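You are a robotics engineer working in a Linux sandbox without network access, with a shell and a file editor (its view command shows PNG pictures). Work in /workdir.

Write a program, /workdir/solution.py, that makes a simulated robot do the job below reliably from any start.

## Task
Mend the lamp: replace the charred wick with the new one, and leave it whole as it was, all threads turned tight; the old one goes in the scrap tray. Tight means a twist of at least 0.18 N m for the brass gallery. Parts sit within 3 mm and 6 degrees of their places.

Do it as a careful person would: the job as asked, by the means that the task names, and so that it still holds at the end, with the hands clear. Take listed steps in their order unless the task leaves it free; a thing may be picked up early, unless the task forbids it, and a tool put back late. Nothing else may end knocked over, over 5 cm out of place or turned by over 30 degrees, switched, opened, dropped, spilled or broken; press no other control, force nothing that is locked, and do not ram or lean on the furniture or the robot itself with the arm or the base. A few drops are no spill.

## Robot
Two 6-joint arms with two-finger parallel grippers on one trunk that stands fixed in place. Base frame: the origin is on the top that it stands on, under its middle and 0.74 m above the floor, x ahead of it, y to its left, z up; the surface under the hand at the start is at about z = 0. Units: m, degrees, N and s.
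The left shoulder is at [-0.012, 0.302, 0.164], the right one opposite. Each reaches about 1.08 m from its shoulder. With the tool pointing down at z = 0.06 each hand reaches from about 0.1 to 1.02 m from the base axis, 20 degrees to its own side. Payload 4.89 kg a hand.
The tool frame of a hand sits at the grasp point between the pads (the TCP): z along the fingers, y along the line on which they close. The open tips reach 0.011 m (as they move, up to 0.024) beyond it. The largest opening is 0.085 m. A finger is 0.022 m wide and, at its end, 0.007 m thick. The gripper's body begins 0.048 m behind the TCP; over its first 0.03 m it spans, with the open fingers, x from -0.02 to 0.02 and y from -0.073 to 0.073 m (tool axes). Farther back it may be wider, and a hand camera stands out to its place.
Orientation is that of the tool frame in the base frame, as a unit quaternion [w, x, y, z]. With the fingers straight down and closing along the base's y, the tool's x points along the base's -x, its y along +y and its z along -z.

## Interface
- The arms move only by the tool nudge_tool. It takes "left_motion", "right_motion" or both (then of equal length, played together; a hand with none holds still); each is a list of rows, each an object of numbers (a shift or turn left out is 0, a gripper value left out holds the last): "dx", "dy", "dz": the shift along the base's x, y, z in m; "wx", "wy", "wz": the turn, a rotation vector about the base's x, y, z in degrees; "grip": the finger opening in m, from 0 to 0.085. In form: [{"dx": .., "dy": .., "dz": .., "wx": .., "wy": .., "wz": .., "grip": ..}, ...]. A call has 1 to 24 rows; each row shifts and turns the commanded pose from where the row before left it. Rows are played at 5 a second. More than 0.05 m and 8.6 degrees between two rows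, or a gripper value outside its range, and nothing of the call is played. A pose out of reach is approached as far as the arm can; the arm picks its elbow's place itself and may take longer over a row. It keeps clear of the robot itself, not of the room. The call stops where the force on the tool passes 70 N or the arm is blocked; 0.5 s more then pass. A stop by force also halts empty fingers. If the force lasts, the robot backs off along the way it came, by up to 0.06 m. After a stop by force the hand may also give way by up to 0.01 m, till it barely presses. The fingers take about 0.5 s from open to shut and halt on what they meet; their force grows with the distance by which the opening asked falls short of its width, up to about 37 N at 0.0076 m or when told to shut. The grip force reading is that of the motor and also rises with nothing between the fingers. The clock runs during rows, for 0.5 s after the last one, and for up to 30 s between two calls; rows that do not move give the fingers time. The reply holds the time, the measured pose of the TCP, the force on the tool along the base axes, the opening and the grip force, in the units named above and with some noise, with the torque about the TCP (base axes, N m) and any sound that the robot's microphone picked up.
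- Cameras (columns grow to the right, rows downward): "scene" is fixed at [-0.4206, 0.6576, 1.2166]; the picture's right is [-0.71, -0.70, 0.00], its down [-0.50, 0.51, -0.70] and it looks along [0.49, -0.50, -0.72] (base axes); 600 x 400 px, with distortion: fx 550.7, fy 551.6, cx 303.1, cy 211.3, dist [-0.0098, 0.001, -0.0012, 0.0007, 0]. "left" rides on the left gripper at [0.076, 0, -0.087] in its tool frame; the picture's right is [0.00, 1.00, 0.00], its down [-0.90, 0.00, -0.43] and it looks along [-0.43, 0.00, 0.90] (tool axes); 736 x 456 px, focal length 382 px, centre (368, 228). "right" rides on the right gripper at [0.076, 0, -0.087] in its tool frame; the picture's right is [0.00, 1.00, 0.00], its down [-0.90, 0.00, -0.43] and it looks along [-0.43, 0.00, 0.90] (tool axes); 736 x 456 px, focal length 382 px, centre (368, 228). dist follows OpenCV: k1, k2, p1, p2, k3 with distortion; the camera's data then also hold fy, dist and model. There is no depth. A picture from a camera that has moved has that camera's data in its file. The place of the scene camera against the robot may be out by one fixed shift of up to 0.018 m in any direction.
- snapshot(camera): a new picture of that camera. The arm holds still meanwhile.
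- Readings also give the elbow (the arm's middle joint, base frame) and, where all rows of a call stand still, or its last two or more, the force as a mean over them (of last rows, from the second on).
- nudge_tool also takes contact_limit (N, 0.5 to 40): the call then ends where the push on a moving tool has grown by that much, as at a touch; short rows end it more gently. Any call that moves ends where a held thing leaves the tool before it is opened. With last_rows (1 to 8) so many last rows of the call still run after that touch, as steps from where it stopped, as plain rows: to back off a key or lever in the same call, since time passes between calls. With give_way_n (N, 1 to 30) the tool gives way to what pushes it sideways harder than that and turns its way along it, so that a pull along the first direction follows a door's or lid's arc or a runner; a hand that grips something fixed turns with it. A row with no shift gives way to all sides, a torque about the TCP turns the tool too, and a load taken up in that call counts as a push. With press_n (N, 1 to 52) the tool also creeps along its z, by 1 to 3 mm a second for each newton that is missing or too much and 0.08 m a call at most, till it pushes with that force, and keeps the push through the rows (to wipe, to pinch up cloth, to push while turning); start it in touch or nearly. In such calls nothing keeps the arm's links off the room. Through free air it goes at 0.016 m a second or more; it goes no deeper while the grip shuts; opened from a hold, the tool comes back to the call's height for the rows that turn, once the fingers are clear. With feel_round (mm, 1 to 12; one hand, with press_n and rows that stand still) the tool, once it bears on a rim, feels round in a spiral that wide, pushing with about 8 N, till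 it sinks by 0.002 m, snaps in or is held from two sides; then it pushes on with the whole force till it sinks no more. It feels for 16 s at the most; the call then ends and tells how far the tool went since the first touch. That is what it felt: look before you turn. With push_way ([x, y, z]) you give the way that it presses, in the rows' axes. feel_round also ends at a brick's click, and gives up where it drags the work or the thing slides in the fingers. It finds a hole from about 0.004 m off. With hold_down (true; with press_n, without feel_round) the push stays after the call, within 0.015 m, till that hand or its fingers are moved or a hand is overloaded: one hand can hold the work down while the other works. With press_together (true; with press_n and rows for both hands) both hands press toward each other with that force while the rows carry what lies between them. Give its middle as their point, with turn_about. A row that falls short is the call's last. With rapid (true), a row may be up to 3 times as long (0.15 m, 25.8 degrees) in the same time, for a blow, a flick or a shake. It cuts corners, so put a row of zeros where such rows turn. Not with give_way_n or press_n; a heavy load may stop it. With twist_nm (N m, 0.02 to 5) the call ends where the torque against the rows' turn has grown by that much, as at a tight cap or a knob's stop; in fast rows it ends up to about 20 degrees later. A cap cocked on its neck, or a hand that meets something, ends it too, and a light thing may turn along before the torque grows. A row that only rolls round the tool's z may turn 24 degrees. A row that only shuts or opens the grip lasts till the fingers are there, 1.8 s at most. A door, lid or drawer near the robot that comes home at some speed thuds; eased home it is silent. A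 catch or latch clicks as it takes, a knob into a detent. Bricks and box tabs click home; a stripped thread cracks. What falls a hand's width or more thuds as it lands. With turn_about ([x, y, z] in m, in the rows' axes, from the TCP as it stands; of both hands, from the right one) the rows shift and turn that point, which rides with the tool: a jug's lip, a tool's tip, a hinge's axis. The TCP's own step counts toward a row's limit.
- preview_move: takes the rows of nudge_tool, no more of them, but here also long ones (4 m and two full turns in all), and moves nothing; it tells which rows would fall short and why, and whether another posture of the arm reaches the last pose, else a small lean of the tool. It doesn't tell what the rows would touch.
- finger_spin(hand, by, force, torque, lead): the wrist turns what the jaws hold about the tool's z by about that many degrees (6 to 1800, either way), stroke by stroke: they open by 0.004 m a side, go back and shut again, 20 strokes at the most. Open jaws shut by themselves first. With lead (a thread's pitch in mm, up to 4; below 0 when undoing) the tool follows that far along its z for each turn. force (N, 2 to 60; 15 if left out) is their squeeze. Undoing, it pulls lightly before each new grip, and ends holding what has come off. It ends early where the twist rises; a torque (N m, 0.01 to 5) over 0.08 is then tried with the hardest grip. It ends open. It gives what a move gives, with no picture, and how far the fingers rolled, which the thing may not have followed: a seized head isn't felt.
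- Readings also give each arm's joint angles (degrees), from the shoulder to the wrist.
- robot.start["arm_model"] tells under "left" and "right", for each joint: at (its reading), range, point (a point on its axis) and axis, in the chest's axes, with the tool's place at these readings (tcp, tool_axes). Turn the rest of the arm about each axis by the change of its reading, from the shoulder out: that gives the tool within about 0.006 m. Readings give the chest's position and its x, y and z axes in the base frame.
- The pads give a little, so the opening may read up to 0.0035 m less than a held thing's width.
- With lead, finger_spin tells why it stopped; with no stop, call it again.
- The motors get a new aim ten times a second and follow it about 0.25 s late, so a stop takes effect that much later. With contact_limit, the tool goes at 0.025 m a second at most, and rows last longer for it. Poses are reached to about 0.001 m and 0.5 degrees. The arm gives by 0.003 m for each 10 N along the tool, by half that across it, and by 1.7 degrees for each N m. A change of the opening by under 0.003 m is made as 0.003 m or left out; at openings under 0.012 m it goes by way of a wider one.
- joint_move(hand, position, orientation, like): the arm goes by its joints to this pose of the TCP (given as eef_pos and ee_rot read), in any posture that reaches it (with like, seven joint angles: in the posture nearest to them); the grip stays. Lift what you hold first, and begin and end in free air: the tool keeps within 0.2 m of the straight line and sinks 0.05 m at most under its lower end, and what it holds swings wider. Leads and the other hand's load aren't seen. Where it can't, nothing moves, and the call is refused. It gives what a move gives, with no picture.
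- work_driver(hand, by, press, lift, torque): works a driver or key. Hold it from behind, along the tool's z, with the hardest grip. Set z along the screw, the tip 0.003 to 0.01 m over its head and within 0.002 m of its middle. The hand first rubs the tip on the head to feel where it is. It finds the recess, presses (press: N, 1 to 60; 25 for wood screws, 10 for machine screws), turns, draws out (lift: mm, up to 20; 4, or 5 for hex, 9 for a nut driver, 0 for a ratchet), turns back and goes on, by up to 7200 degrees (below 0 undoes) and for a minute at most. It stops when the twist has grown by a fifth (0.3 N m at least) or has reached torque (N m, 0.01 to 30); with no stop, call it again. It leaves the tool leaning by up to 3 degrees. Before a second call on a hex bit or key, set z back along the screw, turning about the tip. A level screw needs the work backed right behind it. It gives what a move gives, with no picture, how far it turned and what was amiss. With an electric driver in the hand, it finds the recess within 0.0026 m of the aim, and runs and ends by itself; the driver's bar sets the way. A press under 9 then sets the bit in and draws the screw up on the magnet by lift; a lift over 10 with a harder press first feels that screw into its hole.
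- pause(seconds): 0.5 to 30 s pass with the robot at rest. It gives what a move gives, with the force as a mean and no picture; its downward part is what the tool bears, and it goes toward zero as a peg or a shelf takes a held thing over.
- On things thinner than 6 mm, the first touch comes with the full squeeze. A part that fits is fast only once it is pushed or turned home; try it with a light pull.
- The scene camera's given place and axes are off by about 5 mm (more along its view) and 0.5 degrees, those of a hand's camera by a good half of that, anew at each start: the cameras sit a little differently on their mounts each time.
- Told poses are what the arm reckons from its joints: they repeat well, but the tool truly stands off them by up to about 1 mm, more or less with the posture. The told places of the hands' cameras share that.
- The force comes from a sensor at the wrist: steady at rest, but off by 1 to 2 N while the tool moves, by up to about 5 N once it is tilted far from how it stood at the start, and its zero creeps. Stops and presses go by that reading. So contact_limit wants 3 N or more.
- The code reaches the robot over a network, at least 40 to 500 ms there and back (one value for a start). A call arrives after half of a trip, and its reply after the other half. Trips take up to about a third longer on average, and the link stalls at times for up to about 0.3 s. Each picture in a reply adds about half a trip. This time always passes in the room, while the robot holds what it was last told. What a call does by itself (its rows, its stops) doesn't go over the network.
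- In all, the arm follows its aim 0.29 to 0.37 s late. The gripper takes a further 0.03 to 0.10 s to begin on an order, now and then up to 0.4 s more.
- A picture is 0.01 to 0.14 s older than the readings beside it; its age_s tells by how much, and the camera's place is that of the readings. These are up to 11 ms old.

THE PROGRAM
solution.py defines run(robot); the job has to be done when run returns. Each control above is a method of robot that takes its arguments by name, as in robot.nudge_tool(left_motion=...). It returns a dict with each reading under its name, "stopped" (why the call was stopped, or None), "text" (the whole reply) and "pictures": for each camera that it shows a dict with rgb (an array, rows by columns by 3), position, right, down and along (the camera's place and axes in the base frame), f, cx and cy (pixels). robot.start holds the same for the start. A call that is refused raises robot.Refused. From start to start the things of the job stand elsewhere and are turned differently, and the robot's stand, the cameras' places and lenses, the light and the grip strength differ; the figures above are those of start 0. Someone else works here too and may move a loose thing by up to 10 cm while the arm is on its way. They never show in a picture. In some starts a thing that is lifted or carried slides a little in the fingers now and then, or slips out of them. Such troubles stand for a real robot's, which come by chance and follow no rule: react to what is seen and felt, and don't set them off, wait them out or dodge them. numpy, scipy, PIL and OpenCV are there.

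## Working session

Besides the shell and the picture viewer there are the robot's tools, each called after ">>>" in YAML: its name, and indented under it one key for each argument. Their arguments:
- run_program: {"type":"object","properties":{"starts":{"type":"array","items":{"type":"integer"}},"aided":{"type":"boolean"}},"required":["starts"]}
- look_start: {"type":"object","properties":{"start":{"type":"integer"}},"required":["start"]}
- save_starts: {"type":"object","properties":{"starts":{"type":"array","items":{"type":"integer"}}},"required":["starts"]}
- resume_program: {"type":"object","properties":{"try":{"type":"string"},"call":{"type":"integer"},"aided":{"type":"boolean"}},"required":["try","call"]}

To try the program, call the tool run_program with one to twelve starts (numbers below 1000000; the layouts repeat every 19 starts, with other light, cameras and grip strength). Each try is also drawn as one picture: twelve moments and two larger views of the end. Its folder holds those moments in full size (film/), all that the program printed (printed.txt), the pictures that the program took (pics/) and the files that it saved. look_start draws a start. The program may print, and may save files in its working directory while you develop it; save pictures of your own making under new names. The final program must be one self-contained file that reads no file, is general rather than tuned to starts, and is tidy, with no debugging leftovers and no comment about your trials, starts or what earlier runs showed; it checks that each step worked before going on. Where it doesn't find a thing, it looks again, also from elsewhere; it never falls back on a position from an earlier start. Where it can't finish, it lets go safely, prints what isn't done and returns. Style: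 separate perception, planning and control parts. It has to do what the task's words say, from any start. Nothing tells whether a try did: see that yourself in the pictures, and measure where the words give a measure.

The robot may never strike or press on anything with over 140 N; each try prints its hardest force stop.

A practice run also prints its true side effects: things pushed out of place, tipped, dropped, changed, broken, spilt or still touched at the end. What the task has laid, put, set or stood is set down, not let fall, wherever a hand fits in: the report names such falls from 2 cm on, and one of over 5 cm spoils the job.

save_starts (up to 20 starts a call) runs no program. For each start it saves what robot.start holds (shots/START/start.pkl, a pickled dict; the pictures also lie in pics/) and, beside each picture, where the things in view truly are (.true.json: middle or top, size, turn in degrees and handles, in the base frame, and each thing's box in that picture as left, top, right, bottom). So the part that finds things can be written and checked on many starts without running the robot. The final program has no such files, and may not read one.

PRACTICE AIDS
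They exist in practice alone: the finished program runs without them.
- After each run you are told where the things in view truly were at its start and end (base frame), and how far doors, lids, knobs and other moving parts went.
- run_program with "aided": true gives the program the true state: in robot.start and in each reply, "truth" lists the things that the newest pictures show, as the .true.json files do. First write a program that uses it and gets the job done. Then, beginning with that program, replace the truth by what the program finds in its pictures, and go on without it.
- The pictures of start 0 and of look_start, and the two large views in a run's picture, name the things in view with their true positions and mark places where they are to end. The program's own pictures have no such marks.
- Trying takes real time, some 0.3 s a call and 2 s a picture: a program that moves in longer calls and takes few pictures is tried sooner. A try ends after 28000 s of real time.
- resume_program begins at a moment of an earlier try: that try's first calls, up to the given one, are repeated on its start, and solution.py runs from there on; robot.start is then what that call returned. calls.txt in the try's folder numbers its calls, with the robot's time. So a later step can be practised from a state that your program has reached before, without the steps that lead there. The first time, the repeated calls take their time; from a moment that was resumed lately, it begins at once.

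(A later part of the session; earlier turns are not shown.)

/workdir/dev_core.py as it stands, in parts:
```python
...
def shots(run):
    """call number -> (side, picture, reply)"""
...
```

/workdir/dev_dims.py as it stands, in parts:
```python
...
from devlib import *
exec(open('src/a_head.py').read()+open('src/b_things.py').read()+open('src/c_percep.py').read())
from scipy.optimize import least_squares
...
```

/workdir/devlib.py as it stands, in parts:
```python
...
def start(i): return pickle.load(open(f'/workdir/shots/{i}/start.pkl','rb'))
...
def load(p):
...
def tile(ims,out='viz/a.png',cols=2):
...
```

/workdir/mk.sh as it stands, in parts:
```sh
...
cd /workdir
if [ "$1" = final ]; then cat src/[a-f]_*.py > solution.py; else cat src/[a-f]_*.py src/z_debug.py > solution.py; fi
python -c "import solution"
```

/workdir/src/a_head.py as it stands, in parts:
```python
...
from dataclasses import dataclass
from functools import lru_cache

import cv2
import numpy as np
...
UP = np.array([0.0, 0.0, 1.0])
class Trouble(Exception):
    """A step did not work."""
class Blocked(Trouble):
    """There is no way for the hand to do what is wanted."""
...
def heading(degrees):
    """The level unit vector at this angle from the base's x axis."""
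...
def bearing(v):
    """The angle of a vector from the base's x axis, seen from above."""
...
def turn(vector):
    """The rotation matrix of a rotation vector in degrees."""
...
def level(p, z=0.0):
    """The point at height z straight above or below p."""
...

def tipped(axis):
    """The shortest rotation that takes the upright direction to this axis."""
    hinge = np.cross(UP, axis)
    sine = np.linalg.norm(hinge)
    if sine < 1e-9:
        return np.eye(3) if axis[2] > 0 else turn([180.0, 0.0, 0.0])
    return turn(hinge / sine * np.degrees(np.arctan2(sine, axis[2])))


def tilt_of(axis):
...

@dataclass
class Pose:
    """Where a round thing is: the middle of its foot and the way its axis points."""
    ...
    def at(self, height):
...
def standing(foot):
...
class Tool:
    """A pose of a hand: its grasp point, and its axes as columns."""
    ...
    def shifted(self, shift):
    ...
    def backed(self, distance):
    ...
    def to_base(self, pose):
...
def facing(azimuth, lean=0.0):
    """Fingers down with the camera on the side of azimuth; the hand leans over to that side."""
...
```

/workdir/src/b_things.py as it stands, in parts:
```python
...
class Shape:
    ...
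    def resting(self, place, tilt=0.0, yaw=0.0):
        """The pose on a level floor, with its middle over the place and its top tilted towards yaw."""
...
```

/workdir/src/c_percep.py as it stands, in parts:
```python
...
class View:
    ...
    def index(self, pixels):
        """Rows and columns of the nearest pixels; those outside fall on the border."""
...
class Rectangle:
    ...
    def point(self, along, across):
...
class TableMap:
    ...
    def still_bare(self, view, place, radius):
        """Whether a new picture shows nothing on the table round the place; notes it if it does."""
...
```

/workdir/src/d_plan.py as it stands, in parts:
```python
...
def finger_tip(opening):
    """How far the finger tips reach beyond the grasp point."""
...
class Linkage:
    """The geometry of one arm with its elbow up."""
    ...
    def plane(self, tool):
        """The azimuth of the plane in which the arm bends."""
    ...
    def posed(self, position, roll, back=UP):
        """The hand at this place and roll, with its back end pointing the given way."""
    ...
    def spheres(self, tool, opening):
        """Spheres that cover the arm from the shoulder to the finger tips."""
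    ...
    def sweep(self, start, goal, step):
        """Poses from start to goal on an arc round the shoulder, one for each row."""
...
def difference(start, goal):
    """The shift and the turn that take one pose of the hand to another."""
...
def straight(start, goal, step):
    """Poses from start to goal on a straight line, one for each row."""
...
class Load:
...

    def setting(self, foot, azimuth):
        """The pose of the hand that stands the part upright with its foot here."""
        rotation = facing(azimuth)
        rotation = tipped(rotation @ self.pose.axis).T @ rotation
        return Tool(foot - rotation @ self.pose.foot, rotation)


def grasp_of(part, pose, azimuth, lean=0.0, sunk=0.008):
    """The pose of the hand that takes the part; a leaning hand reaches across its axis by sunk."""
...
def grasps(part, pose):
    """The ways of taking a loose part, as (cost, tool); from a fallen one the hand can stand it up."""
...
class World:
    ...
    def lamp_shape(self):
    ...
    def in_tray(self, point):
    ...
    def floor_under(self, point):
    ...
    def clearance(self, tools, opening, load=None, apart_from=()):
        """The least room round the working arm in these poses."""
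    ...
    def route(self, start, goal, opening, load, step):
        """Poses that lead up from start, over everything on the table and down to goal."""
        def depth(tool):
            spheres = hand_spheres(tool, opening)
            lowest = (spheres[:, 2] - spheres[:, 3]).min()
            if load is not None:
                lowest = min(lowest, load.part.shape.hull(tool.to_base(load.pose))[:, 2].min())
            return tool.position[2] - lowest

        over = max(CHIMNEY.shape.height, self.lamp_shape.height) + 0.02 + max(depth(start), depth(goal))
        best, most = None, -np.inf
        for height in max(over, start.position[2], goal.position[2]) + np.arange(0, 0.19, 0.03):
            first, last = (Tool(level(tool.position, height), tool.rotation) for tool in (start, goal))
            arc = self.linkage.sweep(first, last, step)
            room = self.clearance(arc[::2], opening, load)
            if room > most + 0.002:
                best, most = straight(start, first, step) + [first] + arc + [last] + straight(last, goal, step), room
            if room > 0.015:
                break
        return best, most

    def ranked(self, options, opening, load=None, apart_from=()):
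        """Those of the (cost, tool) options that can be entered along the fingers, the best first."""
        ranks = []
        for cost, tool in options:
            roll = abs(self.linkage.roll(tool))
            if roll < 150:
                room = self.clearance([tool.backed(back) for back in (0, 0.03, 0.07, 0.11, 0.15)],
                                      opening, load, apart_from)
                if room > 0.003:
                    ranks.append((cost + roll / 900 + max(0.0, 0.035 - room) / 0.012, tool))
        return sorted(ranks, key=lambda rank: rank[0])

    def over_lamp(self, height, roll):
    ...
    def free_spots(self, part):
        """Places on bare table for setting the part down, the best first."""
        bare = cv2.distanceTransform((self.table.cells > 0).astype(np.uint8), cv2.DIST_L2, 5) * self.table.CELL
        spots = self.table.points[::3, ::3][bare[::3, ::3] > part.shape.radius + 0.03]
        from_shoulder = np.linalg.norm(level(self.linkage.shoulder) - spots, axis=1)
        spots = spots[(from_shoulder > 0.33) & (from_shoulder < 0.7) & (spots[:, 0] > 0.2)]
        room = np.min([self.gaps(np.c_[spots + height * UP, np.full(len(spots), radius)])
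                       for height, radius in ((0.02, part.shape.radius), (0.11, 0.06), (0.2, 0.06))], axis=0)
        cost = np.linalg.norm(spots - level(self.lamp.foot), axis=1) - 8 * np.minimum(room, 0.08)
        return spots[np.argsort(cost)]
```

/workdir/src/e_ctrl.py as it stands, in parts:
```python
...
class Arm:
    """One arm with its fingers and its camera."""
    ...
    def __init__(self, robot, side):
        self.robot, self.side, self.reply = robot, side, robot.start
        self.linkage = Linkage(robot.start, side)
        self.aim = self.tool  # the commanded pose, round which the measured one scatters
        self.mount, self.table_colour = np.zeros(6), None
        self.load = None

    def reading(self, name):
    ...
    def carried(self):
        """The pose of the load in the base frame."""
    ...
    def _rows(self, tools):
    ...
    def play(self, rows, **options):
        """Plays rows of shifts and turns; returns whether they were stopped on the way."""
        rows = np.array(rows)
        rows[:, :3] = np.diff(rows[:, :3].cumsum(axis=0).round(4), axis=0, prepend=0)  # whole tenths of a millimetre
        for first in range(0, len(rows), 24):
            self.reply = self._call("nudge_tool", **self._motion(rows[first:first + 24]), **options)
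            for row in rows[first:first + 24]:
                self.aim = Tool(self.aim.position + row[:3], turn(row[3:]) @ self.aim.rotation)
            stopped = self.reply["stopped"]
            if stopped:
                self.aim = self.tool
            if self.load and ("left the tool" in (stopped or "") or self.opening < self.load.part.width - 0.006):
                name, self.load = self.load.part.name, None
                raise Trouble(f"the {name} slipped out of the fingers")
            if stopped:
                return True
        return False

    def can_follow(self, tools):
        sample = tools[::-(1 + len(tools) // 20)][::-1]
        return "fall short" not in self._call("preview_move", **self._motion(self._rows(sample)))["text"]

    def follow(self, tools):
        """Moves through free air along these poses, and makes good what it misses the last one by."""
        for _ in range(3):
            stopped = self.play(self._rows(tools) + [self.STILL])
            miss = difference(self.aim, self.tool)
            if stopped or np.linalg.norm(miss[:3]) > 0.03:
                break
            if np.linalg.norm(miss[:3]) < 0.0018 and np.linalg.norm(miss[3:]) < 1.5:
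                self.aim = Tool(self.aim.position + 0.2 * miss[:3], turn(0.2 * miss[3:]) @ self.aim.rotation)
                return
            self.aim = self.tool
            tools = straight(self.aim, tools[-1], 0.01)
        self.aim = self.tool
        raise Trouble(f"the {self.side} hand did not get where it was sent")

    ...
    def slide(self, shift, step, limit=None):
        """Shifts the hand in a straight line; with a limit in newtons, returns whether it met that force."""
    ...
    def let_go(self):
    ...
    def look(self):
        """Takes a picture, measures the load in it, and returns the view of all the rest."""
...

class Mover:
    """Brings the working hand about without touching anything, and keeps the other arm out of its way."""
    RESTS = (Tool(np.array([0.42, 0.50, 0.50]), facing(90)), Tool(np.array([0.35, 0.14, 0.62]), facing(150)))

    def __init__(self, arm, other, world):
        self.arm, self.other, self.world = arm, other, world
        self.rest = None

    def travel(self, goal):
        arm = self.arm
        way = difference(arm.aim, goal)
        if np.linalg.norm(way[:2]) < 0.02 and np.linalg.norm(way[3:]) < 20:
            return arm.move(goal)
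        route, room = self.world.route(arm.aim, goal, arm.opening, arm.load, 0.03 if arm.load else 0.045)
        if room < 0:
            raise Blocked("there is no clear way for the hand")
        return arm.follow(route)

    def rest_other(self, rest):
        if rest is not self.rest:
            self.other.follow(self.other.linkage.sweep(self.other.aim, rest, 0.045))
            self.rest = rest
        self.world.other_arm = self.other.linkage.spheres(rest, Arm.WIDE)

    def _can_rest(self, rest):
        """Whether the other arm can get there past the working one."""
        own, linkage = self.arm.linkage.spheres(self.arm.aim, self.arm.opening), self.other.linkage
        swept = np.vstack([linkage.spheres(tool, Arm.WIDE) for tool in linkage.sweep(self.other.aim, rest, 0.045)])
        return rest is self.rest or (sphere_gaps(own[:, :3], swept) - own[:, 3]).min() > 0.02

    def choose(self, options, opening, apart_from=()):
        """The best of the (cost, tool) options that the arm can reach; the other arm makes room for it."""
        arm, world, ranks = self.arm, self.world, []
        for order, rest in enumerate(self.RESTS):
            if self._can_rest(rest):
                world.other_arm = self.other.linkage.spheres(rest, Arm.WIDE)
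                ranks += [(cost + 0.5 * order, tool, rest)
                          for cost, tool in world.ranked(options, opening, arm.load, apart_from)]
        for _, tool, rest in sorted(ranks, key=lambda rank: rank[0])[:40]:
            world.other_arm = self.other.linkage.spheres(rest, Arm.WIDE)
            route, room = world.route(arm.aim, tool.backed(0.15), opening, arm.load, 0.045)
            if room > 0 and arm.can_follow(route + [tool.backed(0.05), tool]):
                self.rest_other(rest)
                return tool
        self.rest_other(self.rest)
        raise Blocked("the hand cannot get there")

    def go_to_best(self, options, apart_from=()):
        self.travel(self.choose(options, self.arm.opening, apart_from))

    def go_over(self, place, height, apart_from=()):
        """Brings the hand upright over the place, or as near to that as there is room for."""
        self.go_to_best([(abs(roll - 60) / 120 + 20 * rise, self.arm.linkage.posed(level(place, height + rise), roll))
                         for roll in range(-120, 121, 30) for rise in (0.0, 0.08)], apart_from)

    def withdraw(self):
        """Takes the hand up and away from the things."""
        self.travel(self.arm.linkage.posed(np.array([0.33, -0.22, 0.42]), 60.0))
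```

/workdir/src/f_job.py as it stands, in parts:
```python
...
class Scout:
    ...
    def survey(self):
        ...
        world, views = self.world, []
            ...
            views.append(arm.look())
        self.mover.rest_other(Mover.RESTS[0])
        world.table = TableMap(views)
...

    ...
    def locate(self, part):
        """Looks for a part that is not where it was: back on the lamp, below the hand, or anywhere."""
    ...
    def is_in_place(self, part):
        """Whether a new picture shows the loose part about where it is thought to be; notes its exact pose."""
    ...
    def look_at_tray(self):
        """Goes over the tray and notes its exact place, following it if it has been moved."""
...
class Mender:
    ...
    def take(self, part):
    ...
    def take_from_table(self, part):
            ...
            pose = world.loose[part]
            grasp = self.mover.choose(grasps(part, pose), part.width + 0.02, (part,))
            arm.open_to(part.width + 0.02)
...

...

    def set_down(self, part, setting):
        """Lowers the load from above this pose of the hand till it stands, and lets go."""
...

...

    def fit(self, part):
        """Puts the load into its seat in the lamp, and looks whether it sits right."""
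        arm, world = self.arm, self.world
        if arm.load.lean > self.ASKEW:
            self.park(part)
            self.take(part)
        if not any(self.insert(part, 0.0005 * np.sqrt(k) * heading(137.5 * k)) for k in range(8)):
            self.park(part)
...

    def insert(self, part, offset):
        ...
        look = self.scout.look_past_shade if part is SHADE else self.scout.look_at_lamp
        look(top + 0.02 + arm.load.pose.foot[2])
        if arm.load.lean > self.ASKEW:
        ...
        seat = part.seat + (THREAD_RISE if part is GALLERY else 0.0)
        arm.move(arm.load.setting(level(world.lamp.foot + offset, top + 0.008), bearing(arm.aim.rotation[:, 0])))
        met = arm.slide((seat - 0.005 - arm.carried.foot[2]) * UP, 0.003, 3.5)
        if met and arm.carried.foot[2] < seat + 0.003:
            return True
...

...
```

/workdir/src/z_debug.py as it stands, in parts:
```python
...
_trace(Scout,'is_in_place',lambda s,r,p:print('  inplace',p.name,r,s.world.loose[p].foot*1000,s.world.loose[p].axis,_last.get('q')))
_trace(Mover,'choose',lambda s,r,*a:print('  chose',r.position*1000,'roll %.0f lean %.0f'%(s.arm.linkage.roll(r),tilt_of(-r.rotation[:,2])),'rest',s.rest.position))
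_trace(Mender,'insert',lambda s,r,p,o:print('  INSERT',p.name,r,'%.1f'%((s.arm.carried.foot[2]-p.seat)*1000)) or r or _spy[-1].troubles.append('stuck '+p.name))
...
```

```bash
cd /workdir; python - <<'E'
import re
def sub(path,old,new,count=1):
    s=open(path).read(); assert s.count(old)>=1,(path,old); assert count!=1 or s.count(old)==1,(path,old,s.count(old)); open(path,'w').write(s.replace(old,new))
A,D,E_,F,Z=('src/a_head.py','src/d_plan.py','src/e_ctrl.py','src/f_job.py','src/z_debug.py')

sub(A,'''def tipped(axis):
    """The shortest rotation that takes the upright direction to this axis."""
    hinge = np.cross(UP, axis)
    sine = np.linalg.norm(hinge)
    if sine < 1e-9:
        return np.eye(3) if axis[2] > 0 else turn([180.0, 0.0, 0.0])
    return turn(hinge / sine * np.degrees(np.arctan2(sine, axis[2])))
''','''def tipped(axis, start=UP):
    """The shortest rotation that takes the direction start to this axis."""
    hinge = np.cross(start, axis)
    sine = np.linalg.norm(hinge)
    if sine < 1e-9:
        return np.eye(3) if start @ axis > 0 else turn([180.0, 0.0, 0.0])
    return turn(hinge / sine * np.degrees(np.arctan2(sine, start @ axis)))
''')

sub(D,'''    def setting(self, foot, azimuth):
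        """The pose of the hand that stands the part upright with its foot here."""
        rotation = facing(azimuth)
        rotation = tipped(rotation @ self.pose.axis).T @ rotation
        return Tool(foot - rotation @ self.pose.foot, rotation)
''','''    def setting(self, pose, near):
        """The pose of the hand that puts the part into this pose, turned least from the rotation near."""
        rotation = tipped(pose.axis, near @ self.pose.axis) @ near
        return Tool(pose.foot - rotation @ self.pose.foot, rotation)
''')
sub(D,'''@dataclass
class Load:''','''def arriving(tool):
    """The end of a way that leads to a pose in free air."""
    return [tool]


def entering(tool):
    """The end of a way that comes in along the fingers."""
    return [tool.backed(back) for back in (0.15, 0.11, 0.07, 0.03, 0.0)]


def lowering(tool):
    """The end of a way that comes down from above."""
    return [tool.shifted(height * UP) for height in (0.1, 0.06, 0.03, 0.0)]


def likeness(one, other):
    """1 for equal poses of the hand, falling towards 0 as they differ."""
    way = difference(one, other)
    return float(np.exp(-np.sum((way / ([0.03] * 3 + [15.0, 15.0, 60.0])) ** 2)))


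@dataclass
class Load:''')
sub(D,'''    def ranked(self, options, opening, load=None, apart_from=()):
        """Those of the (cost, tool) options that can be entered along the fingers, the best first."""
        ranks = []
        for cost, tool in options:
            roll = abs(self.linkage.roll(tool))
            if roll < 150:
                room = self.clearance([tool.backed(back) for back in (0, 0.03, 0.07, 0.11, 0.15)],
                                      opening, load, apart_from)
                if room > 0.003:
                    ranks.append((cost + roll / 900 + max(0.0, 0.035 - room) / 0.012, tool))
        return sorted(ranks, key=lambda rank: rank[0])
''','''    def roomy(self, options, approach, opening, load=None, apart_from=()):
        """Those of the (cost, tool) options that leave room for the approach; tight ones cost more."""
        kept = []
        for cost, tool in options:
            roll = abs(self.linkage.roll(tool))
            room = self.clearance(approach(tool), opening, load, apart_from) if roll < 150 else 0.0
            if room > 0.003:
                kept.append((cost + roll / 900 + max(0.0, 0.035 - room) / 0.012, tool))
        return kept
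''')
sub(D,"self.lamp_shape.height) + 0.02 + max(depth","self.lamp_shape.height) + 0.03 + max(depth")
sub(D,"8 * np.minimum(room, 0.08)","8 * np.minimum(room, 0.11)")

s=open(E_).read()
s=s[:s.index('class Mover:')]+'''class Mover:
    """Brings the working hand about without touching anything."""

    def __init__(self, arm, other, world):
        self.arm, self.other, self.world = arm, other, world

    def rest_other(self):
        """Folds the other arm upright and turns its bulk away from the work."""
        other, linkage = self.other, self.other.linkage
        rest = linkage.posed(level(linkage.shoulder, 0.68) + 0.26 * heading(130), -30.0)
        other.follow(linkage.sweep(other.aim, rest, 0.045))
        self.world.other_arm = linkage.spheres(rest, Arm.WIDE)

    def _way(self, ends, opening):
        """Poses that lead to the first of the ends, if the arm can follow them and go on through the rest."""
        arm, way = self.arm, difference(self.arm.aim, ends[0])
        if np.linalg.norm(way[:2]) < 0.02 and np.linalg.norm(way[3:]) < 20:
            route, room = straight(arm.aim, ends[0], 0.025), np.inf
        else:
            route, room = self.world.route(arm.aim, ends[0], opening, arm.load, 0.03 if arm.load else 0.045)
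        return route if room > 0 and arm.can_follow(route, ends[1:]) else None

    def travel(self, goal):
        route = self._way([goal], self.arm.opening)
        if route is None:
            raise Blocked("there is no clear way for the hand")
        self.arm.follow(route)

    def choose(self, options, approach, opening, apart_from=()):
        """The cheapest of the (cost, tool) options that the arm can reach, with a little to spare."""
        options = self.world.roomy(options, approach, opening, self.arm.load, apart_from)
        for _ in range(min(len(options), 50)):
            tool = options.pop(np.argmin([cost for cost, _ in options]))[1]
            if self._way(approach(tool) + [tool.shifted(-0.012 * UP)], opening):
                return tool
            options = [(cost + likeness(tool, other), other) for cost, other in options]
        raise Blocked("the hand cannot get there")

    def go_to_best(self, options, apart_from=()):
        self.travel(self.choose(options, arriving, self.arm.opening, apart_from))

    def go_over(self, place, height, apart_from=()):
        """Brings the hand upright over the place, or as near to that as there is room for."""
        self.go_to_best([(abs(roll - 60) / 120 + 20 * rise, self.arm.linkage.posed(level(place, height + rise), roll))
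                         for roll in range(-120, 121, 30) for rise in (0.0, 0.08)], apart_from)

    def withdraw(self):
        """Takes the hand up and away from the things."""
        self.go_over(self.arm.linkage.shoulder + 0.34 * heading(35), 0.42)
'''
open(E_,'w').write(s)
sub(E_,'''            stopped = self.reply["stopped"]
            if stopped:
                self.aim = self.tool
            if self.load and ("left the tool" in (stopped or "") or self.opening < self.load.part.width - 0.006):
                name, self.load = self.load.part.name, None
                raise Trouble(f"the {name} slipped out of the fingers")
            if stopped:
                return True
        return False

    def can_follow(self, tools):
        sample = tools[::-(1 + len(tools) // 20)][::-1]
        return''','''            stopped = self.reply["stopped"] or ""
            astray = "press_n" not in options and np.linalg.norm(self.aim.position - self.tool.position) > 0.012
            if stopped or astray:
                self.aim = self.tool
            if self.load and ("left the tool" in stopped or self.opening < self.load.part.width - 0.006):
                name, self.load = self.load.part.name, None
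                raise Trouble(f"the {name} slipped out of the fingers")
            if stopped:
                return True
            if astray:
                raise Trouble(f"the {self.side} hand did not get where it was sent")
        return False

    def can_follow(self, route, ends):
        sample = route[::-(1 + len(route) // 18)][::-1] + ends
        return''')
sub(E_,'''            stopped = self.play(self._rows(tools) + [self.STILL])
            miss = difference(self.aim, self.tool)
            if stopped or np.linalg.norm(miss[:3]) > 0.03:
                break
            if np''','''            if self.play(self._rows(tools) + [self.STILL]):
                break
            miss = difference(self.aim, self.tool)
            if np''')
sub(E_,'''        self.aim = self.tool
        raise Trouble(f"the {self.side} hand did not get where it was sent")

    def move''','''        raise Trouble(f"the {self.side} hand was held up on its way")

    def move''')

sub(F,"self.mover.rest_other(Mover.RESTS[0])","self.mover.rest_other()")
sub(F,"self.mover.choose(grasps(part, pose), part.width + 0.02, (part,))","self.mover.choose(grasps(part, pose), entering, part.width + 0.02, (part,))")
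s=open(F).read()
a=s.index('    def set_down(self'); b=s.index('    def fit(self')
s=s[:a]+'''    def set_down(self, part, options):
        """Lowers the load at the best of the (cost, tool) options till it rests there, and lets go."""
        arm, world = self.arm, self.world
        setting = self.mover.choose(options, lowering, part.width + 0.014)
        pose = setting.to_base(arm.load.pose)
        middle = pose.at(part.shape.height / 2)
        self.mover.travel(lowering(setting)[0])
        view = arm.look()
        if not world.in_tray(middle) and not world.table.still_bare(view, level(middle), part.shape.radius + 0.02):
            raise Trouble(f"the place meant for the {part.name} is taken")
        arm.move(arm.load.setting(pose, setting.rotation).shifted(0.02 * UP))
        if not arm.slide(-0.028 * UP, 0.002, 3.0) or abs(arm.carried.foot[2] - pose.foot[2]) > 0.008:
            raise Trouble(f"the {part.name} did not come to rest")
        world.loose[part] = Pose(level(arm.carried.foot, pose.foot[2]), pose.axis)
        if tilt_of(pose.axis) < 30:
            world.loose[part] = standing(world.floor_under(arm.carried.foot))
        arm.let_go()
        arm.slide(-0.06 * arm.tool.rotation[:, 2], 0.01)
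        if not self.scout.is_in_place(part):
            self.scout.locate(part)

    def park(self, part):
        """Stands the load on a free spot of the table; lays it there if the grip does not allow that."""
        spots = self.world.free_spots(part)
        self.set_down(part, [(0.2 * k + cost, tool) for k, spot in enumerate(spots)
                             for cost, tool in settings(self.arm.load, spot)])

    def scrap(self, part):
        """Stands the load in the tray."""
        world = self.world
        self.scout.look_at_tray()
        self.set_down(part, [(30 * np.hypot(along, across) + cost, tool)
                             for along in (0, -0.03, 0.03) for across in (0, -0.016, 0.016) for cost, tool
                             in settings(self.arm.load, world.floor_under(world.tray.point(along, across)), 45)])
        if not world.in_tray(world.loose[part].at(part.shape.height / 2)):
            raise Trouble(f"the {part.name} is not in the tray")

'''+s[b:]
open(F,'w').write(s)
sub(F,'''        if arm.load.lean > self.ASKEW:
            self.park(part)
            self.take(part)
        if not any''','''        for _ in range(3):
            if arm.load.lean > self.ASKEW:
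                self.park(part)
                self.take(part)
        if not any''')
sub(F,"look(top + 0.02 + arm.load.pose.foot[2])","look(top + 0.027 + arm.load.pose.foot[2])")
sub(F,'''        arm.move(arm.load.setting(level(world.lamp.foot + offset, top + 0.008), bearing(arm.aim.rotation[:, 0])))
        met = arm.slide((seat - 0.005 - arm.carried.foot[2]) * UP, 0.003, 3.5)
''','''        arm.move(arm.load.setting(standing(level(world.lamp.foot + offset, top + 0.008)), arm.aim.rotation))
        met = arm.slide((seat - 0.005 - arm.carried.foot[2]) * UP, 0.003, 3.5)
        if met and arm.carried.foot[2] >= seat + 0.003:
            arm.look()  # the load may have slid down in the fingers
''')
sub(Z,",'rest',s.rest.position))","))")
E
grep -n "def grasps" -A12 src/d_plan.py
```

```text
168:def grasps(part, pose):
169-    """The ways of taking a loose part, as (cost, tool); from a fallen one the hand can stand it up."""
170-    tilt, yaw = tilt_of(pose.axis), bearing(pose.axis)
171-    if tilt < 30:
172-        return [(abs(lean) / 12, grasp_of(part, pose, azimuth, lean))
173-                for azimuth in range(0, 360, 15) for lean in (0, 12, -12, 24, -24, 36)]
174-    options = [(max(lean, tilt - lean) / 20 - 200 * sunk, grasp_of(part, pose, yaw + 90 + 90 * side, side * lean, sunk))
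175-               for side in (1, -1) for lean in range(25, 76, 10) for sunk in (0.008, 0.006, 0.004, 0.002)]
176-    return [(cost, tool) for cost, tool in options if tilt_of(-tool.rotation[:, 2]) < 60
177-            and tool.backed(-finger_tip(part.width)).position[2] - 0.011 * abs(tool.rotation[2, 0]) > 0.002]
178-
179-
180-class World:
```

```bash
cd /workdir; cat > ed.py <<'E'
def sub(path,old,new,count=1):
    s=open(path).read(); assert s.count(old)>=1,(path,old); assert count!=1 or s.count(old)==1,(path,old,s.count(old)); open(path,'w').write(s.replace(old,new))
def between(path,a,b,new):
    s=open(path).read(); i=s.index(a); j=s.index(b,i) if b else len(s); open(path,'w').write(s[:i]+new+s[j:])
A,B,C,D,E_,F,Z=('src/a_head.py','src/b_things.py','src/c_percep.py','src/d_plan.py','src/e_ctrl.py','src/f_job.py','src/z_debug.py')
E
python - <<'E'
from ed import *
between(D,'def grasps(part, pose):','class World:','''def grasps(part, pose):
    """The ways of taking a loose part, as (cost, tool); the cheap ones let the hand stand it upright."""
    tilt, yaw = tilt_of(pose.axis), bearing(pose.axis)
    if tilt < 30:
        return [(abs(lean) / 12, grasp_of(part, pose, azimuth, lean))
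                for azimuth in range(0, 360, 15) for lean in (0, 12, -12, 24, -24, 36)]
    options = [(max(lean, tilt - lean) / 20 + 3 * (lean > 70) - 200 * sunk,
                grasp_of(part, pose, yaw + 90 + 90 * side, side * lean, sunk))
               for side in (1, -1) for lean in range(25, 126, 10) for sunk in (0.008, 0.006, 0.004, 0.002)]
    return [(cost, tool) for cost, tool in options if tilt_of(-tool.rotation[:, 2]) < 62
            and tool.backed(-finger_tip(part.width)).position[2] - 0.011 * abs(tool.rotation[2, 0]) > 0.002]


''')
sub(D,'''        return spots[np.argsort(cost)]
''','''        return spots[np.argsort(cost)][:120:20]

    def settings(self, load, place, step):
        """Ways of putting the load down here, as (cost, tool): upright, or else lying where it is easily taken."""
        part, options = load.part, []
        for near in map(facing, range(0, 360, step)):
            options.append((0.0, load.setting(standing(place), near)))
            if load.lean > 45 and part.fallen:
                yaw = bearing(near @ load.pose.axis)
                lying = part.shape.resting(place, max(part.fallen), yaw)
                again = [(5.0, grasp_of(part, lying, yaw + 180, 55, 0.0))]
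                options += [(cost, load.setting(lying, near)) for cost, _ in self.roomy(again, entering, part.width)]
        return options
''')
sub(F,'''        world.loose[part] = Pose(level(arm.carried.foot, pose.foot[2]), pose.axis)
        if tilt_of(pose.axis) < 30:
            world.loose[part] = standing(world.floor_under(arm.carried.foot))
''','''        world.loose[part] = pose if tilt_of(pose.axis) > 30 else standing(world.floor_under(pose.foot))
''')
between(F,'    def park(self','        if not world.in_tray(world.loose[part]','''    def park(self, part):
        """Puts the load on a free spot of the table."""
        self.set_down(part, [(0.2 * k + cost, tool) for k, spot in enumerate(self.world.free_spots(part))
                             for cost, tool in self.world.settings(self.arm.load, spot, 15)])

    def scrap(self, part):
        """Stands the load in the tray; where the arm is cramped, a little tipped, so that it rights itself."""
        world, load, options = self.world, self.arm.load, []
        self.scout.look_at_tray()
        for along, across in product((0, -0.03, 0.03), (0, -0.016, 0.016)):
            place = world.floor_under(world.tray.point(along, across))
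            leaning = part.shape.resting(place, 12.0, bearing(place - world.linkage.shoulder))
            ways = world.settings(load, place, 45) + [(1.0, load.setting(leaning, facing(azimuth)))
                                                      for azimuth in range(0, 360, 45)]
            options += [(cost + 30 * np.hypot(along, across), tool) for cost, tool in ways]
        self.set_down(part, options)
''')
sub(A,"from functools import lru_cache\n","from functools import lru_cache\nfrom itertools import product\n")
E
./mk.sh; python - <<'E'
from dev_core import *
s=start(8); L=Linkage(s,'left')
rest=L.posed(level(L.shoulder,0.68)+0.26*heading(130),-30.)
print(L.plane(rest),rest.position)
for t in L.sweep(Tool(np.array((0.42,0.5,0.5)),facing(90)),rest,0.045)[::3]:
    sp=L.spheres(t,0.085); print(t.position,'maxy %.3f'%(sp[:,1]+sp[:,3]).max(),'miny %.3f'%(sp[:,1]-sp[:,3]).min())
E
```

```text
161.0231666786085 [-0.11  0.62  0.68]
[0.41 0.52 0.51] maxy 0.632 miny 0.177
[0.37 0.59 0.52] maxy 0.695 miny 0.180
[0.32 0.64 0.54] maxy 0.735 miny 0.191
[0.26 0.68 0.56] maxy 0.756 miny 0.213
[0.19 0.71 0.58] maxy 0.783 miny 0.242
[0.13 0.72 0.6 ] maxy 0.787 miny 0.264
[0.06 0.72 0.62] maxy 0.772 miny 0.276
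[0.   0.7  0.64] maxy 0.755 miny 0.294
[-0.05  0.67  0.66] maxy 0.727 miny 0.316
[-0.09  0.63  0.67] maxy 0.688 miny 0.339
```

>>> run_program:
  starts: [80,81,84,88,90,93]
  aided: true

```text
start 80: the program ran to its end; ended at 583 s after 356 calls; force stops 0; side effects: none; picture: runs/023_start80/film.png
truly, at the start (base frame, m): new wick middle [0.171, 0.035, 0.018], turned 132.0 degrees; glass chimney middle [0.15, -0.1, 0.178], turned -90.0 degrees; green shade middle [0.15, -0.1, 0.159], turned -90.0 degrees; scrap tray top [0.255, -0.281, 0.004], turned -89.0 degrees; leaflet middle [0.469, 0.125, 0.133], turned -98.0 degrees
truly, at the end (base frame, m): new wick middle [0.149, -0.099, 0.103], turned -43.0 degrees; glass chimney middle [0.148, -0.099, 0.178], turned -90.0 degrees; green shade middle [0.149, -0.099, 0.159], turned -89.0 degrees; charred wick middle [0.252, -0.283, 0.022], turned 162.0 degrees; scrap tray top [0.255, -0.281, 0.004], turned -89.0 degrees; scrap tray middle [0.255, -0.281, 0.013], turned -89.0 degrees; oil lamp font middle [0.149, -0.1, 0.065], turned -90.0 degrees
n 0
   #355 preview every row is in reach
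   #356 t=583 n=11 d=[ 83.5   54.9  150.    10.03] -> [ 338.5 -224.7  420.2] F [-1.6, -0.9, -0.1] Tz 0.02 op 0.0852 0.1  
The lamp is mended, and the charred wick is in the scrap tray.
mount [ 1.05  0.29  7.14 -0.   -0.17 -0.07] cpu 21
                                                                                                                                                                                                                                                                                                                                                                                                                                                                                                                                                                                                                                                                                                                                                                                                                                                                                                                                                                                                                                                                                                                                                                                                                                                                                                                                                                                                                                                                                                                                                                                                                                                                                                                                                                                                                                                                                                                                                                                                                                                                                                                                                                                                                                                    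                                    
EVENTS 3 TROUBLES []

start 81: the program ran to its end; ended at 592 s after 365 calls; force stops 0; side effects: none; picture: runs/023_start81/film.png
truly, at the start (base frame, m): new wick middle [0.196, 0.252, 0.018], turned 129.0 degrees; glass chimney middle [0.15, 0.0, 0.178], turned -90.0 degrees; green shade middle [0.15, 0.0, 0.159], turned -90.0 degrees; brass gallery middle [0.15, 0.0, 0.107], turned -90.0 degrees; scrap tray top [0.272, -0.298, 0.004], turned -127.0 degrees; leaflet middle [0.416, 0.206, 0.133], turned -93.0 degrees
truly, at the end (base frame, m): new wick middle [0.15, 0.001, 0.103], turned -172.0 degrees; glass chimney middle [0.149, 0.001, 0.178], turned -89.0 degrees; green shade middle [0.15, 0.001, 0.159], turned -86.0 degrees; brass gallery middle [0.15, 0.0, 0.107], turned -55.0 degrees; charred wick middle [0.273, -0.295, 0.022], turned 106.0 degrees; scrap tray top [0.272, -0.298, 0.004], turned -127.0 degrees; scrap tray middle [0.272, -0.298, 0.013], turned -127.0 degrees
is in reach
   #365 t=592 n=11 d=[ 63.7   70.1  150.    14.21] -> [ 338.6 -224.8  419.9] F [0.2, -0.5, 0.1] Tz 0.01 op 0.0853 0.0  
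The lamp is mended, and the charred wick is in the scrap tray.
mount [-3.48  2.06  4.61 -0.3  -0.26 -0.21] cpu 24
                                                                                                                                                                                                                                                                                                                                                                                                                                                                                                                                                                                                                                                                                                                                                                                                                                                                                                                                                                                                                                                                                                                                                                                                                                                                                                                                                                                                                                                                                                                                                                                                                                                                                                                                                                                                                                                                                                                                                                                                                                                                                                                                                                                                                                                                                        
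EVENTS 5 TROUBLES ['stuck thimble', 'stuck thimble']

start 84: the program ran to its end; ended at 601 s after 395 calls; force stops 0; side effects: none; picture: runs/023_start84/film.png
truly, at the start (base frame, m): new wick middle [0.011, 0.145, 0.018], turned -67.0 degrees; glass chimney middle [0.15, 0.1, 0.178], turned -90.0 degrees; green shade middle [0.15, 0.1, 0.159], turned -90.0 degrees; scrap tray top [0.347, -0.128, 0.004], turned -124.0 degrees; leaflet middle [0.425, 0.288, 0.133], turned -74.0 degrees; scrap tray middle [0.347, -0.128, 0.013], turned -124.0 degrees
truly, at the end (base frame, m): glass chimney middle [0.149, 0.099, 0.178], turned -90.0 degrees; green shade middle [0.149, 0.099, 0.159], turned -94.0 degrees; charred wick middle [0.346, -0.13, 0.022], turned -81.0 degrees; scrap tray top [0.347, -0.128, 0.004], turned -124.0 degrees; scrap tray middle [0.347, -0.128, 0.013], turned -124.0 degrees
5 t=601 n=11 d=[ -6.5  -95.   150.1  -14.51] -> [ 338.2 -224.5  420.2] F [-0.5, 0.2, 1.1] Tz 0.02 op 0.0847 0.1  
The lamp is mended, and the charred wick is in the scrap tray.
mount [-0.06 -0.19  0.57  0.01  0.02  0.02] cpu 24
                                                                                                                                                                                                                                                                                                                                                                                                                                                                                                                                                                                                                                                                                                                                                                                                                                                                                                                                                                                                                                                                                                                                                                                                                                                              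                                                                                                                                                                                                                                                                                                                                                                                                                                                                                                                                                                                                                                                                                                                                                                                                                                                                                                                                                                                                                          
EVENTS 1 TROUBLES ['stuck new wick', 'stuck thimble', 'stuck thimble']

start 88: the program ran to its end; ended at 737 s after 374 calls; force stops 0; side effects: none; picture: runs/023_start88/film.png
truly, at the start (base frame, m): new wick middle [0.142, 0.112, 0.018], turned 68.0 degrees; glass chimney middle [0.15, 0.0, 0.178], turned -90.0 degrees; green shade middle [0.15, 0.0, 0.159], turned -90.0 degrees; brass gallery middle [0.15, 0.0, 0.107], turned -90.0 degrees; scrap tray top [0.083, -0.22, 0.004], turned -110.0 degrees; leaflet middle [0.337, 0.415, 0.133], turned -80.0 degrees
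truly, at the end (base frame, m): glass chimney middle [0.15, -0.002, 0.178], turned -89.0 degrees; green shade middle [0.15, -0.002, 0.159], turned -90.0 degrees; brass gallery middle [0.149, -0.002, 0.107], turned -57.0 degrees; charred wick middle [0.085, -0.224, 0.022], turned -29.0 degrees; scrap tray top [0.083, -0.22, 0.004], turned -110.0 degrees
n 0
   #373 preview every row is in reach
   #374 t=736 n=15 d=[253.4   -5.   150.1  -29.38] -> [ 338.8 -225.   420.2] F [0.5, -0.5, -0.6] Tz -0.01 op 0.0853 0.1  
The lamp is mended, and the charred wick is in the scrap tray.
mount [-2.59 -0.23 -4.85  0.28 -0.1  -0.08] cpu 23
                                                                                                                                                                                                                                                                                                                                                                                                                                                                                                                                                                                                                                                                                                                                                                                                                                                                                                                                                                                                                                                                                                                                                                                                                                                                                                                                                                                                                                                                                                                                                                                                                                                                                                                                                                                                                                    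                                                                                                                                                                                                                                                                                                                                                                                                                                                    
EVENTS 2 TROUBLES []

start 90: the program ran to its end; ended at 599 s after 389 calls; force stops 0; side effects: none; picture: runs/023_start90/film.png
truly, at the start (base frame, m): new wick middle [0.001, 0.195, 0.018], turned -7.0 degrees; glass chimney middle [0.15, 0.1, 0.178], turned -90.0 degrees; green shade middle [0.15, 0.1, 0.159], turned -90.0 degrees; scrap tray top [0.084, -0.196, 0.004], turned -121.0 degrees; leaflet middle [0.448, 0.265, 0.133], turned -104.0 degrees
truly, at the end (base frame, m): glass chimney middle [0.15, 0.1, 0.178], turned -89.0 degrees; green shade middle [0.149, 0.1, 0.159], turned -91.0 degrees; brass gallery middle [0.149, 0.1, 0.107], turned -54.0 degrees; charred wick middle [0.085, -0.199, 0.022], turned -83.0 degrees; scrap tray top [0.084, -0.196, 0.004], turned -121.0 degrees
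review every row is in reach
   #389 t=599 n=15 d=[253.4  -29.9  149.9  -35.52] -> [ 338.6 -224.7  420.4] F [0.4, -0.1, -0.1] Tz 0.0 op 0.0852 0.1  
The lamp is mended, and the charred wick is in the scrap tray.
mount [-0.22 -0.37  1.56 -0.25  0.3   0.18] cpu 22
                                                                                                                                                                                                                                                                                                                                                                                                                                                                                                                                                                                                                                                                                                                                                                                                                                                                                                                                                                                                                                                                                                                                                                                                                                                                                                                                                                                                                                                                                                                                                                                                                                                                                                                                                                                                                                                                                                                                                                                                                                                                                                                                                                                                                         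                                                               
EVENTS 4 TROUBLES ['stuck thimble']

start 93: the program ran to its end; ended at 273 s after 116 calls; force stops 0; side effects: none; picture: runs/023_start93/film.png
truly, at the start (base frame, m): glass chimney middle [0.15, 0.1, 0.178], turned -90.0 degrees; green shade middle [0.15, 0.1, 0.159], turned -90.0 degrees; scrap tray top [0.085, -0.183, 0.004], turned -84.0 degrees; leaflet middle [0.397, 0.399, 0.133], turned -81.0 degrees; oil lamp font middle [0.15, 0.1, 0.065], turned -90.0 degrees
truly, at the end (base frame, m): new wick middle [0.219, 0.316, 0.018], turned 24.0 degrees; glass chimney middle [0.15, 0.1, 0.178], turned -90.0 degrees; green shade middle [0.15, 0.1, 0.159], turned -90.0 degrees; scrap tray top [0.085, -0.183, 0.004], turned -84.0 degrees
 off the shade; take off the chimney; take off the thimble; take off the gallery; put the charred wick in the scrap tray; fit the new wick; fit the gallery; fit the thimble; fit the chimney; fit the shade.
mount [0. 0. 0. 0. 0. 0.] cpu 124
                                                                                                                                                                                                                                                                                                                                                                                                                                                                                                                                                                                                                                                                                                                                                                                                                                                                                                                                                                                                                                                                                                                                                                                                                                                                                                                                                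                                                                                                                                                                                                                                                                                                                                                                                                                                                                                                                                                                                                                                                                                                                                                                                                                                                                                                                                        
EVENTS 0 TROUBLES ["#111 the lamp's place is not certain"]
```

```bash
cd /workdir; grep -v '^   #' runs/023_start93/printed.txt | cut -c1-150 | head -40; grep -h '^EVENT ' runs/023*/printed.txt | cut -c1-160; python - <<'E'
from dev_core import *
S=shots('runs/023_start93'); ks=sorted(S); print(ks)
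tile([cv2.resize(S[k][1]['rgb'][:,:,::-1],None,fx=.6,fy=.6,interpolation=cv2.INTER_AREA) for k in ks[:9]],'viz/a.png',3)
E
```

```text
>> survey
  lamp False None None
  lamp True [147.31  98.18   0.06] [0.66, 0.17]
  tray True Rectangle(middle=array([ 0.09, -0.18,  0.  ]), yaw=92, size=(0.13, 0.1))
  found new wick True (array([215.73, 313.47,   0.02]), array([0., 0., 1.]))
>> calibrate
  chose [147.31  98.18 360.  ] roll 60 lean 0
  lamp False [147.31  98.18   0.06] [0.19, 0.16]
>> search  g 
  chose [147.31  98.18 260.  ] roll 114 lean 0
  lamp False [147.31  98.18   0.06] [0.31, 0.14]
  chose [147.31  98.18 260.  ] roll -126 lean 0
  lamp False [147.31  98.18   0.06] [0.11, 0.1]
  chose [147.31  98.18 260.  ] roll -6 lean 0
  lamp False [147.31  98.18   0.06] [0.16, 0.12]
  chose [200. -50. 320.] roll 41 lean 0
  lamp True [149.46 103.13   0.1 ] [0.46]
  chose [149.46 103.13 360.  ] roll 60 lean 0
  lamp False [149.46 103.13   0.1 ] [0.24, 0.16]
>> search  g 
  chose [149.46 103.13 260.  ] roll 114 lean 0
  lamp False [149.46 103.13   0.1 ] [0.35, 0.21]
  chose [149.46 103.13 260.  ] roll -126 lean 0
  lamp False [149.46 103.13   0.1 ] [0.11, 0.1]
  chose [149.46 103.13 260.  ] roll -6 lean 0
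  lamp False [149.46 103.13   0.1 ] [0.14, 0.13]
  chose [200. -50. 320.] roll 41 lean 0
  lamp True [149.02 103.1    0.05] [0.46]
  chose [149.02 103.1  360.  ] roll 60 lean 0
  lamp False [149.02 103.1    0.05] [0.27, 0.16]
>> search  g 
  chose [149.02 103.1  260.  ] roll 114 lean 0
  lamp False [149.02 103.1    0.05] [0.29, 0.22]
  chose [149.02 103.1  260.  ] roll -126 lean 0
  lamp False [149.02 103.1    0.05] [0.12, 0.09]
  chose [149.02 103.1  260.  ] roll -6 lean 0
  lamp False [149.02 103.1    0.05] [0.15, 0.12]
  chose [200. -50. 320.] roll 41 lean 0
  lamp False [149.02 103.1    0.05] [0.17, 0.14]
  chose [100. 150. 320.] roll 18 lean 0
EVENT #161 t=284 SLIDE charred wick [-0.38 -0.16 24.4 ] -> [-0.35 -0.5  23.93] tilt 12 at [ 0.26 -0.28  0.15]
EVENT #165 t=291 MOVE charred wick [0.255, -0.28, 0.024] -> [0.252, -0.283, 0.022] tilt 0 yaw 160.0->162.0 tcp [ 0.26 -0.28  0.05]
EVENT #242 t=427 SLIDE brass gallery [-0.75 -0.01 13.  ] -> [-0.95  0.   11.  ] tilt 0 at [ 0.15 -0.1   0.12]
EVENT #49 t=94 SLIDE green shade [ 0.69  0.4  49.  ] -> [ 1.07 -0.06 55.7 ] tilt 0 at [ 0.43 -0.48  0.37]
EVENT #109 t=194 SLIDE brass gallery [-1.6  -1.09 14.2 ] -> [-3.1   0.34 14.79] tilt 0 at [0.15 0.   0.12]
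EVENT #130 t=245 SLIDE brass gallery [-1.55 -0.14 15.1 ] -> [ 0.47 -0.73 15.8 ] tilt 0 at [0.23 0.16 0.14]
EVENT #157 t=288 SLIDE charred wick [ 1.04  0.69 24.3 ] -> [ 1.27 -1.19 23.5 ] tilt 0 at [ 0.27 -0.3   0.05]
EVENT #341 t=559 SLIDE green shade [ 0.72  0.68 48.9 ] -> [ 0.4  -0.35 51.7 ] tilt 0 at [ 0.2  -0.2   0.37]
EVENT #371 t=570 SLIDE green shade [ 0.15 -0.13 48.9 ] -> [-0.2  -0.04 56.4 ] tilt 0 at [ 0.2  -0.1   0.37]
EVENT #159 t=334 SLIDE charred wick [-0.42  0.   24.  ] -> [-0.02  0.41 23.68] tilt 12 at [ 0.09 -0.22  0.15]
EVENT #163 t=342 MOVE charred wick [0.086, -0.22, 0.024] -> [0.085, -0.224, 0.022] tilt 0 yaw -29.0->-29.0 tcp [ 0.09 -0.21  0.05]
EVENT #163 t=270 SLIDE charred wick [-0.21  0.36 23.7 ] -> [ 0.29  0.7  23.67] tilt 12 at [ 0.08 -0.19  0.15]
EVENT #167 t=277 MOVE charred wick [0.085, -0.195, 0.024] -> [0.085, -0.199, 0.022] tilt 0 yaw -82.0->-83.0 tcp [ 0.09 -0.19  0.05]
EVENT #185 t=303 SLIDE new wick [-1.15  0.23 26.03] -> [-1.37  0.54 26.17] tilt 7 at [ 0.44 -0.09  0.21]
EVENT #186 t=308 SLIDE new wick [-1.37  0.54 26.17] -> [-1.57 -0.11 26.1 ] tilt 1 at [ 0.38 -0.55  0.21]
[2, 4, 7, 9, 11, 13, 19, 23, 28, 32, 36, 40, 44, 49, 53, 57, 61, 65, 70, 74, 78, 82, 86, 90, 94, 98, 103, 107, 111]
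```

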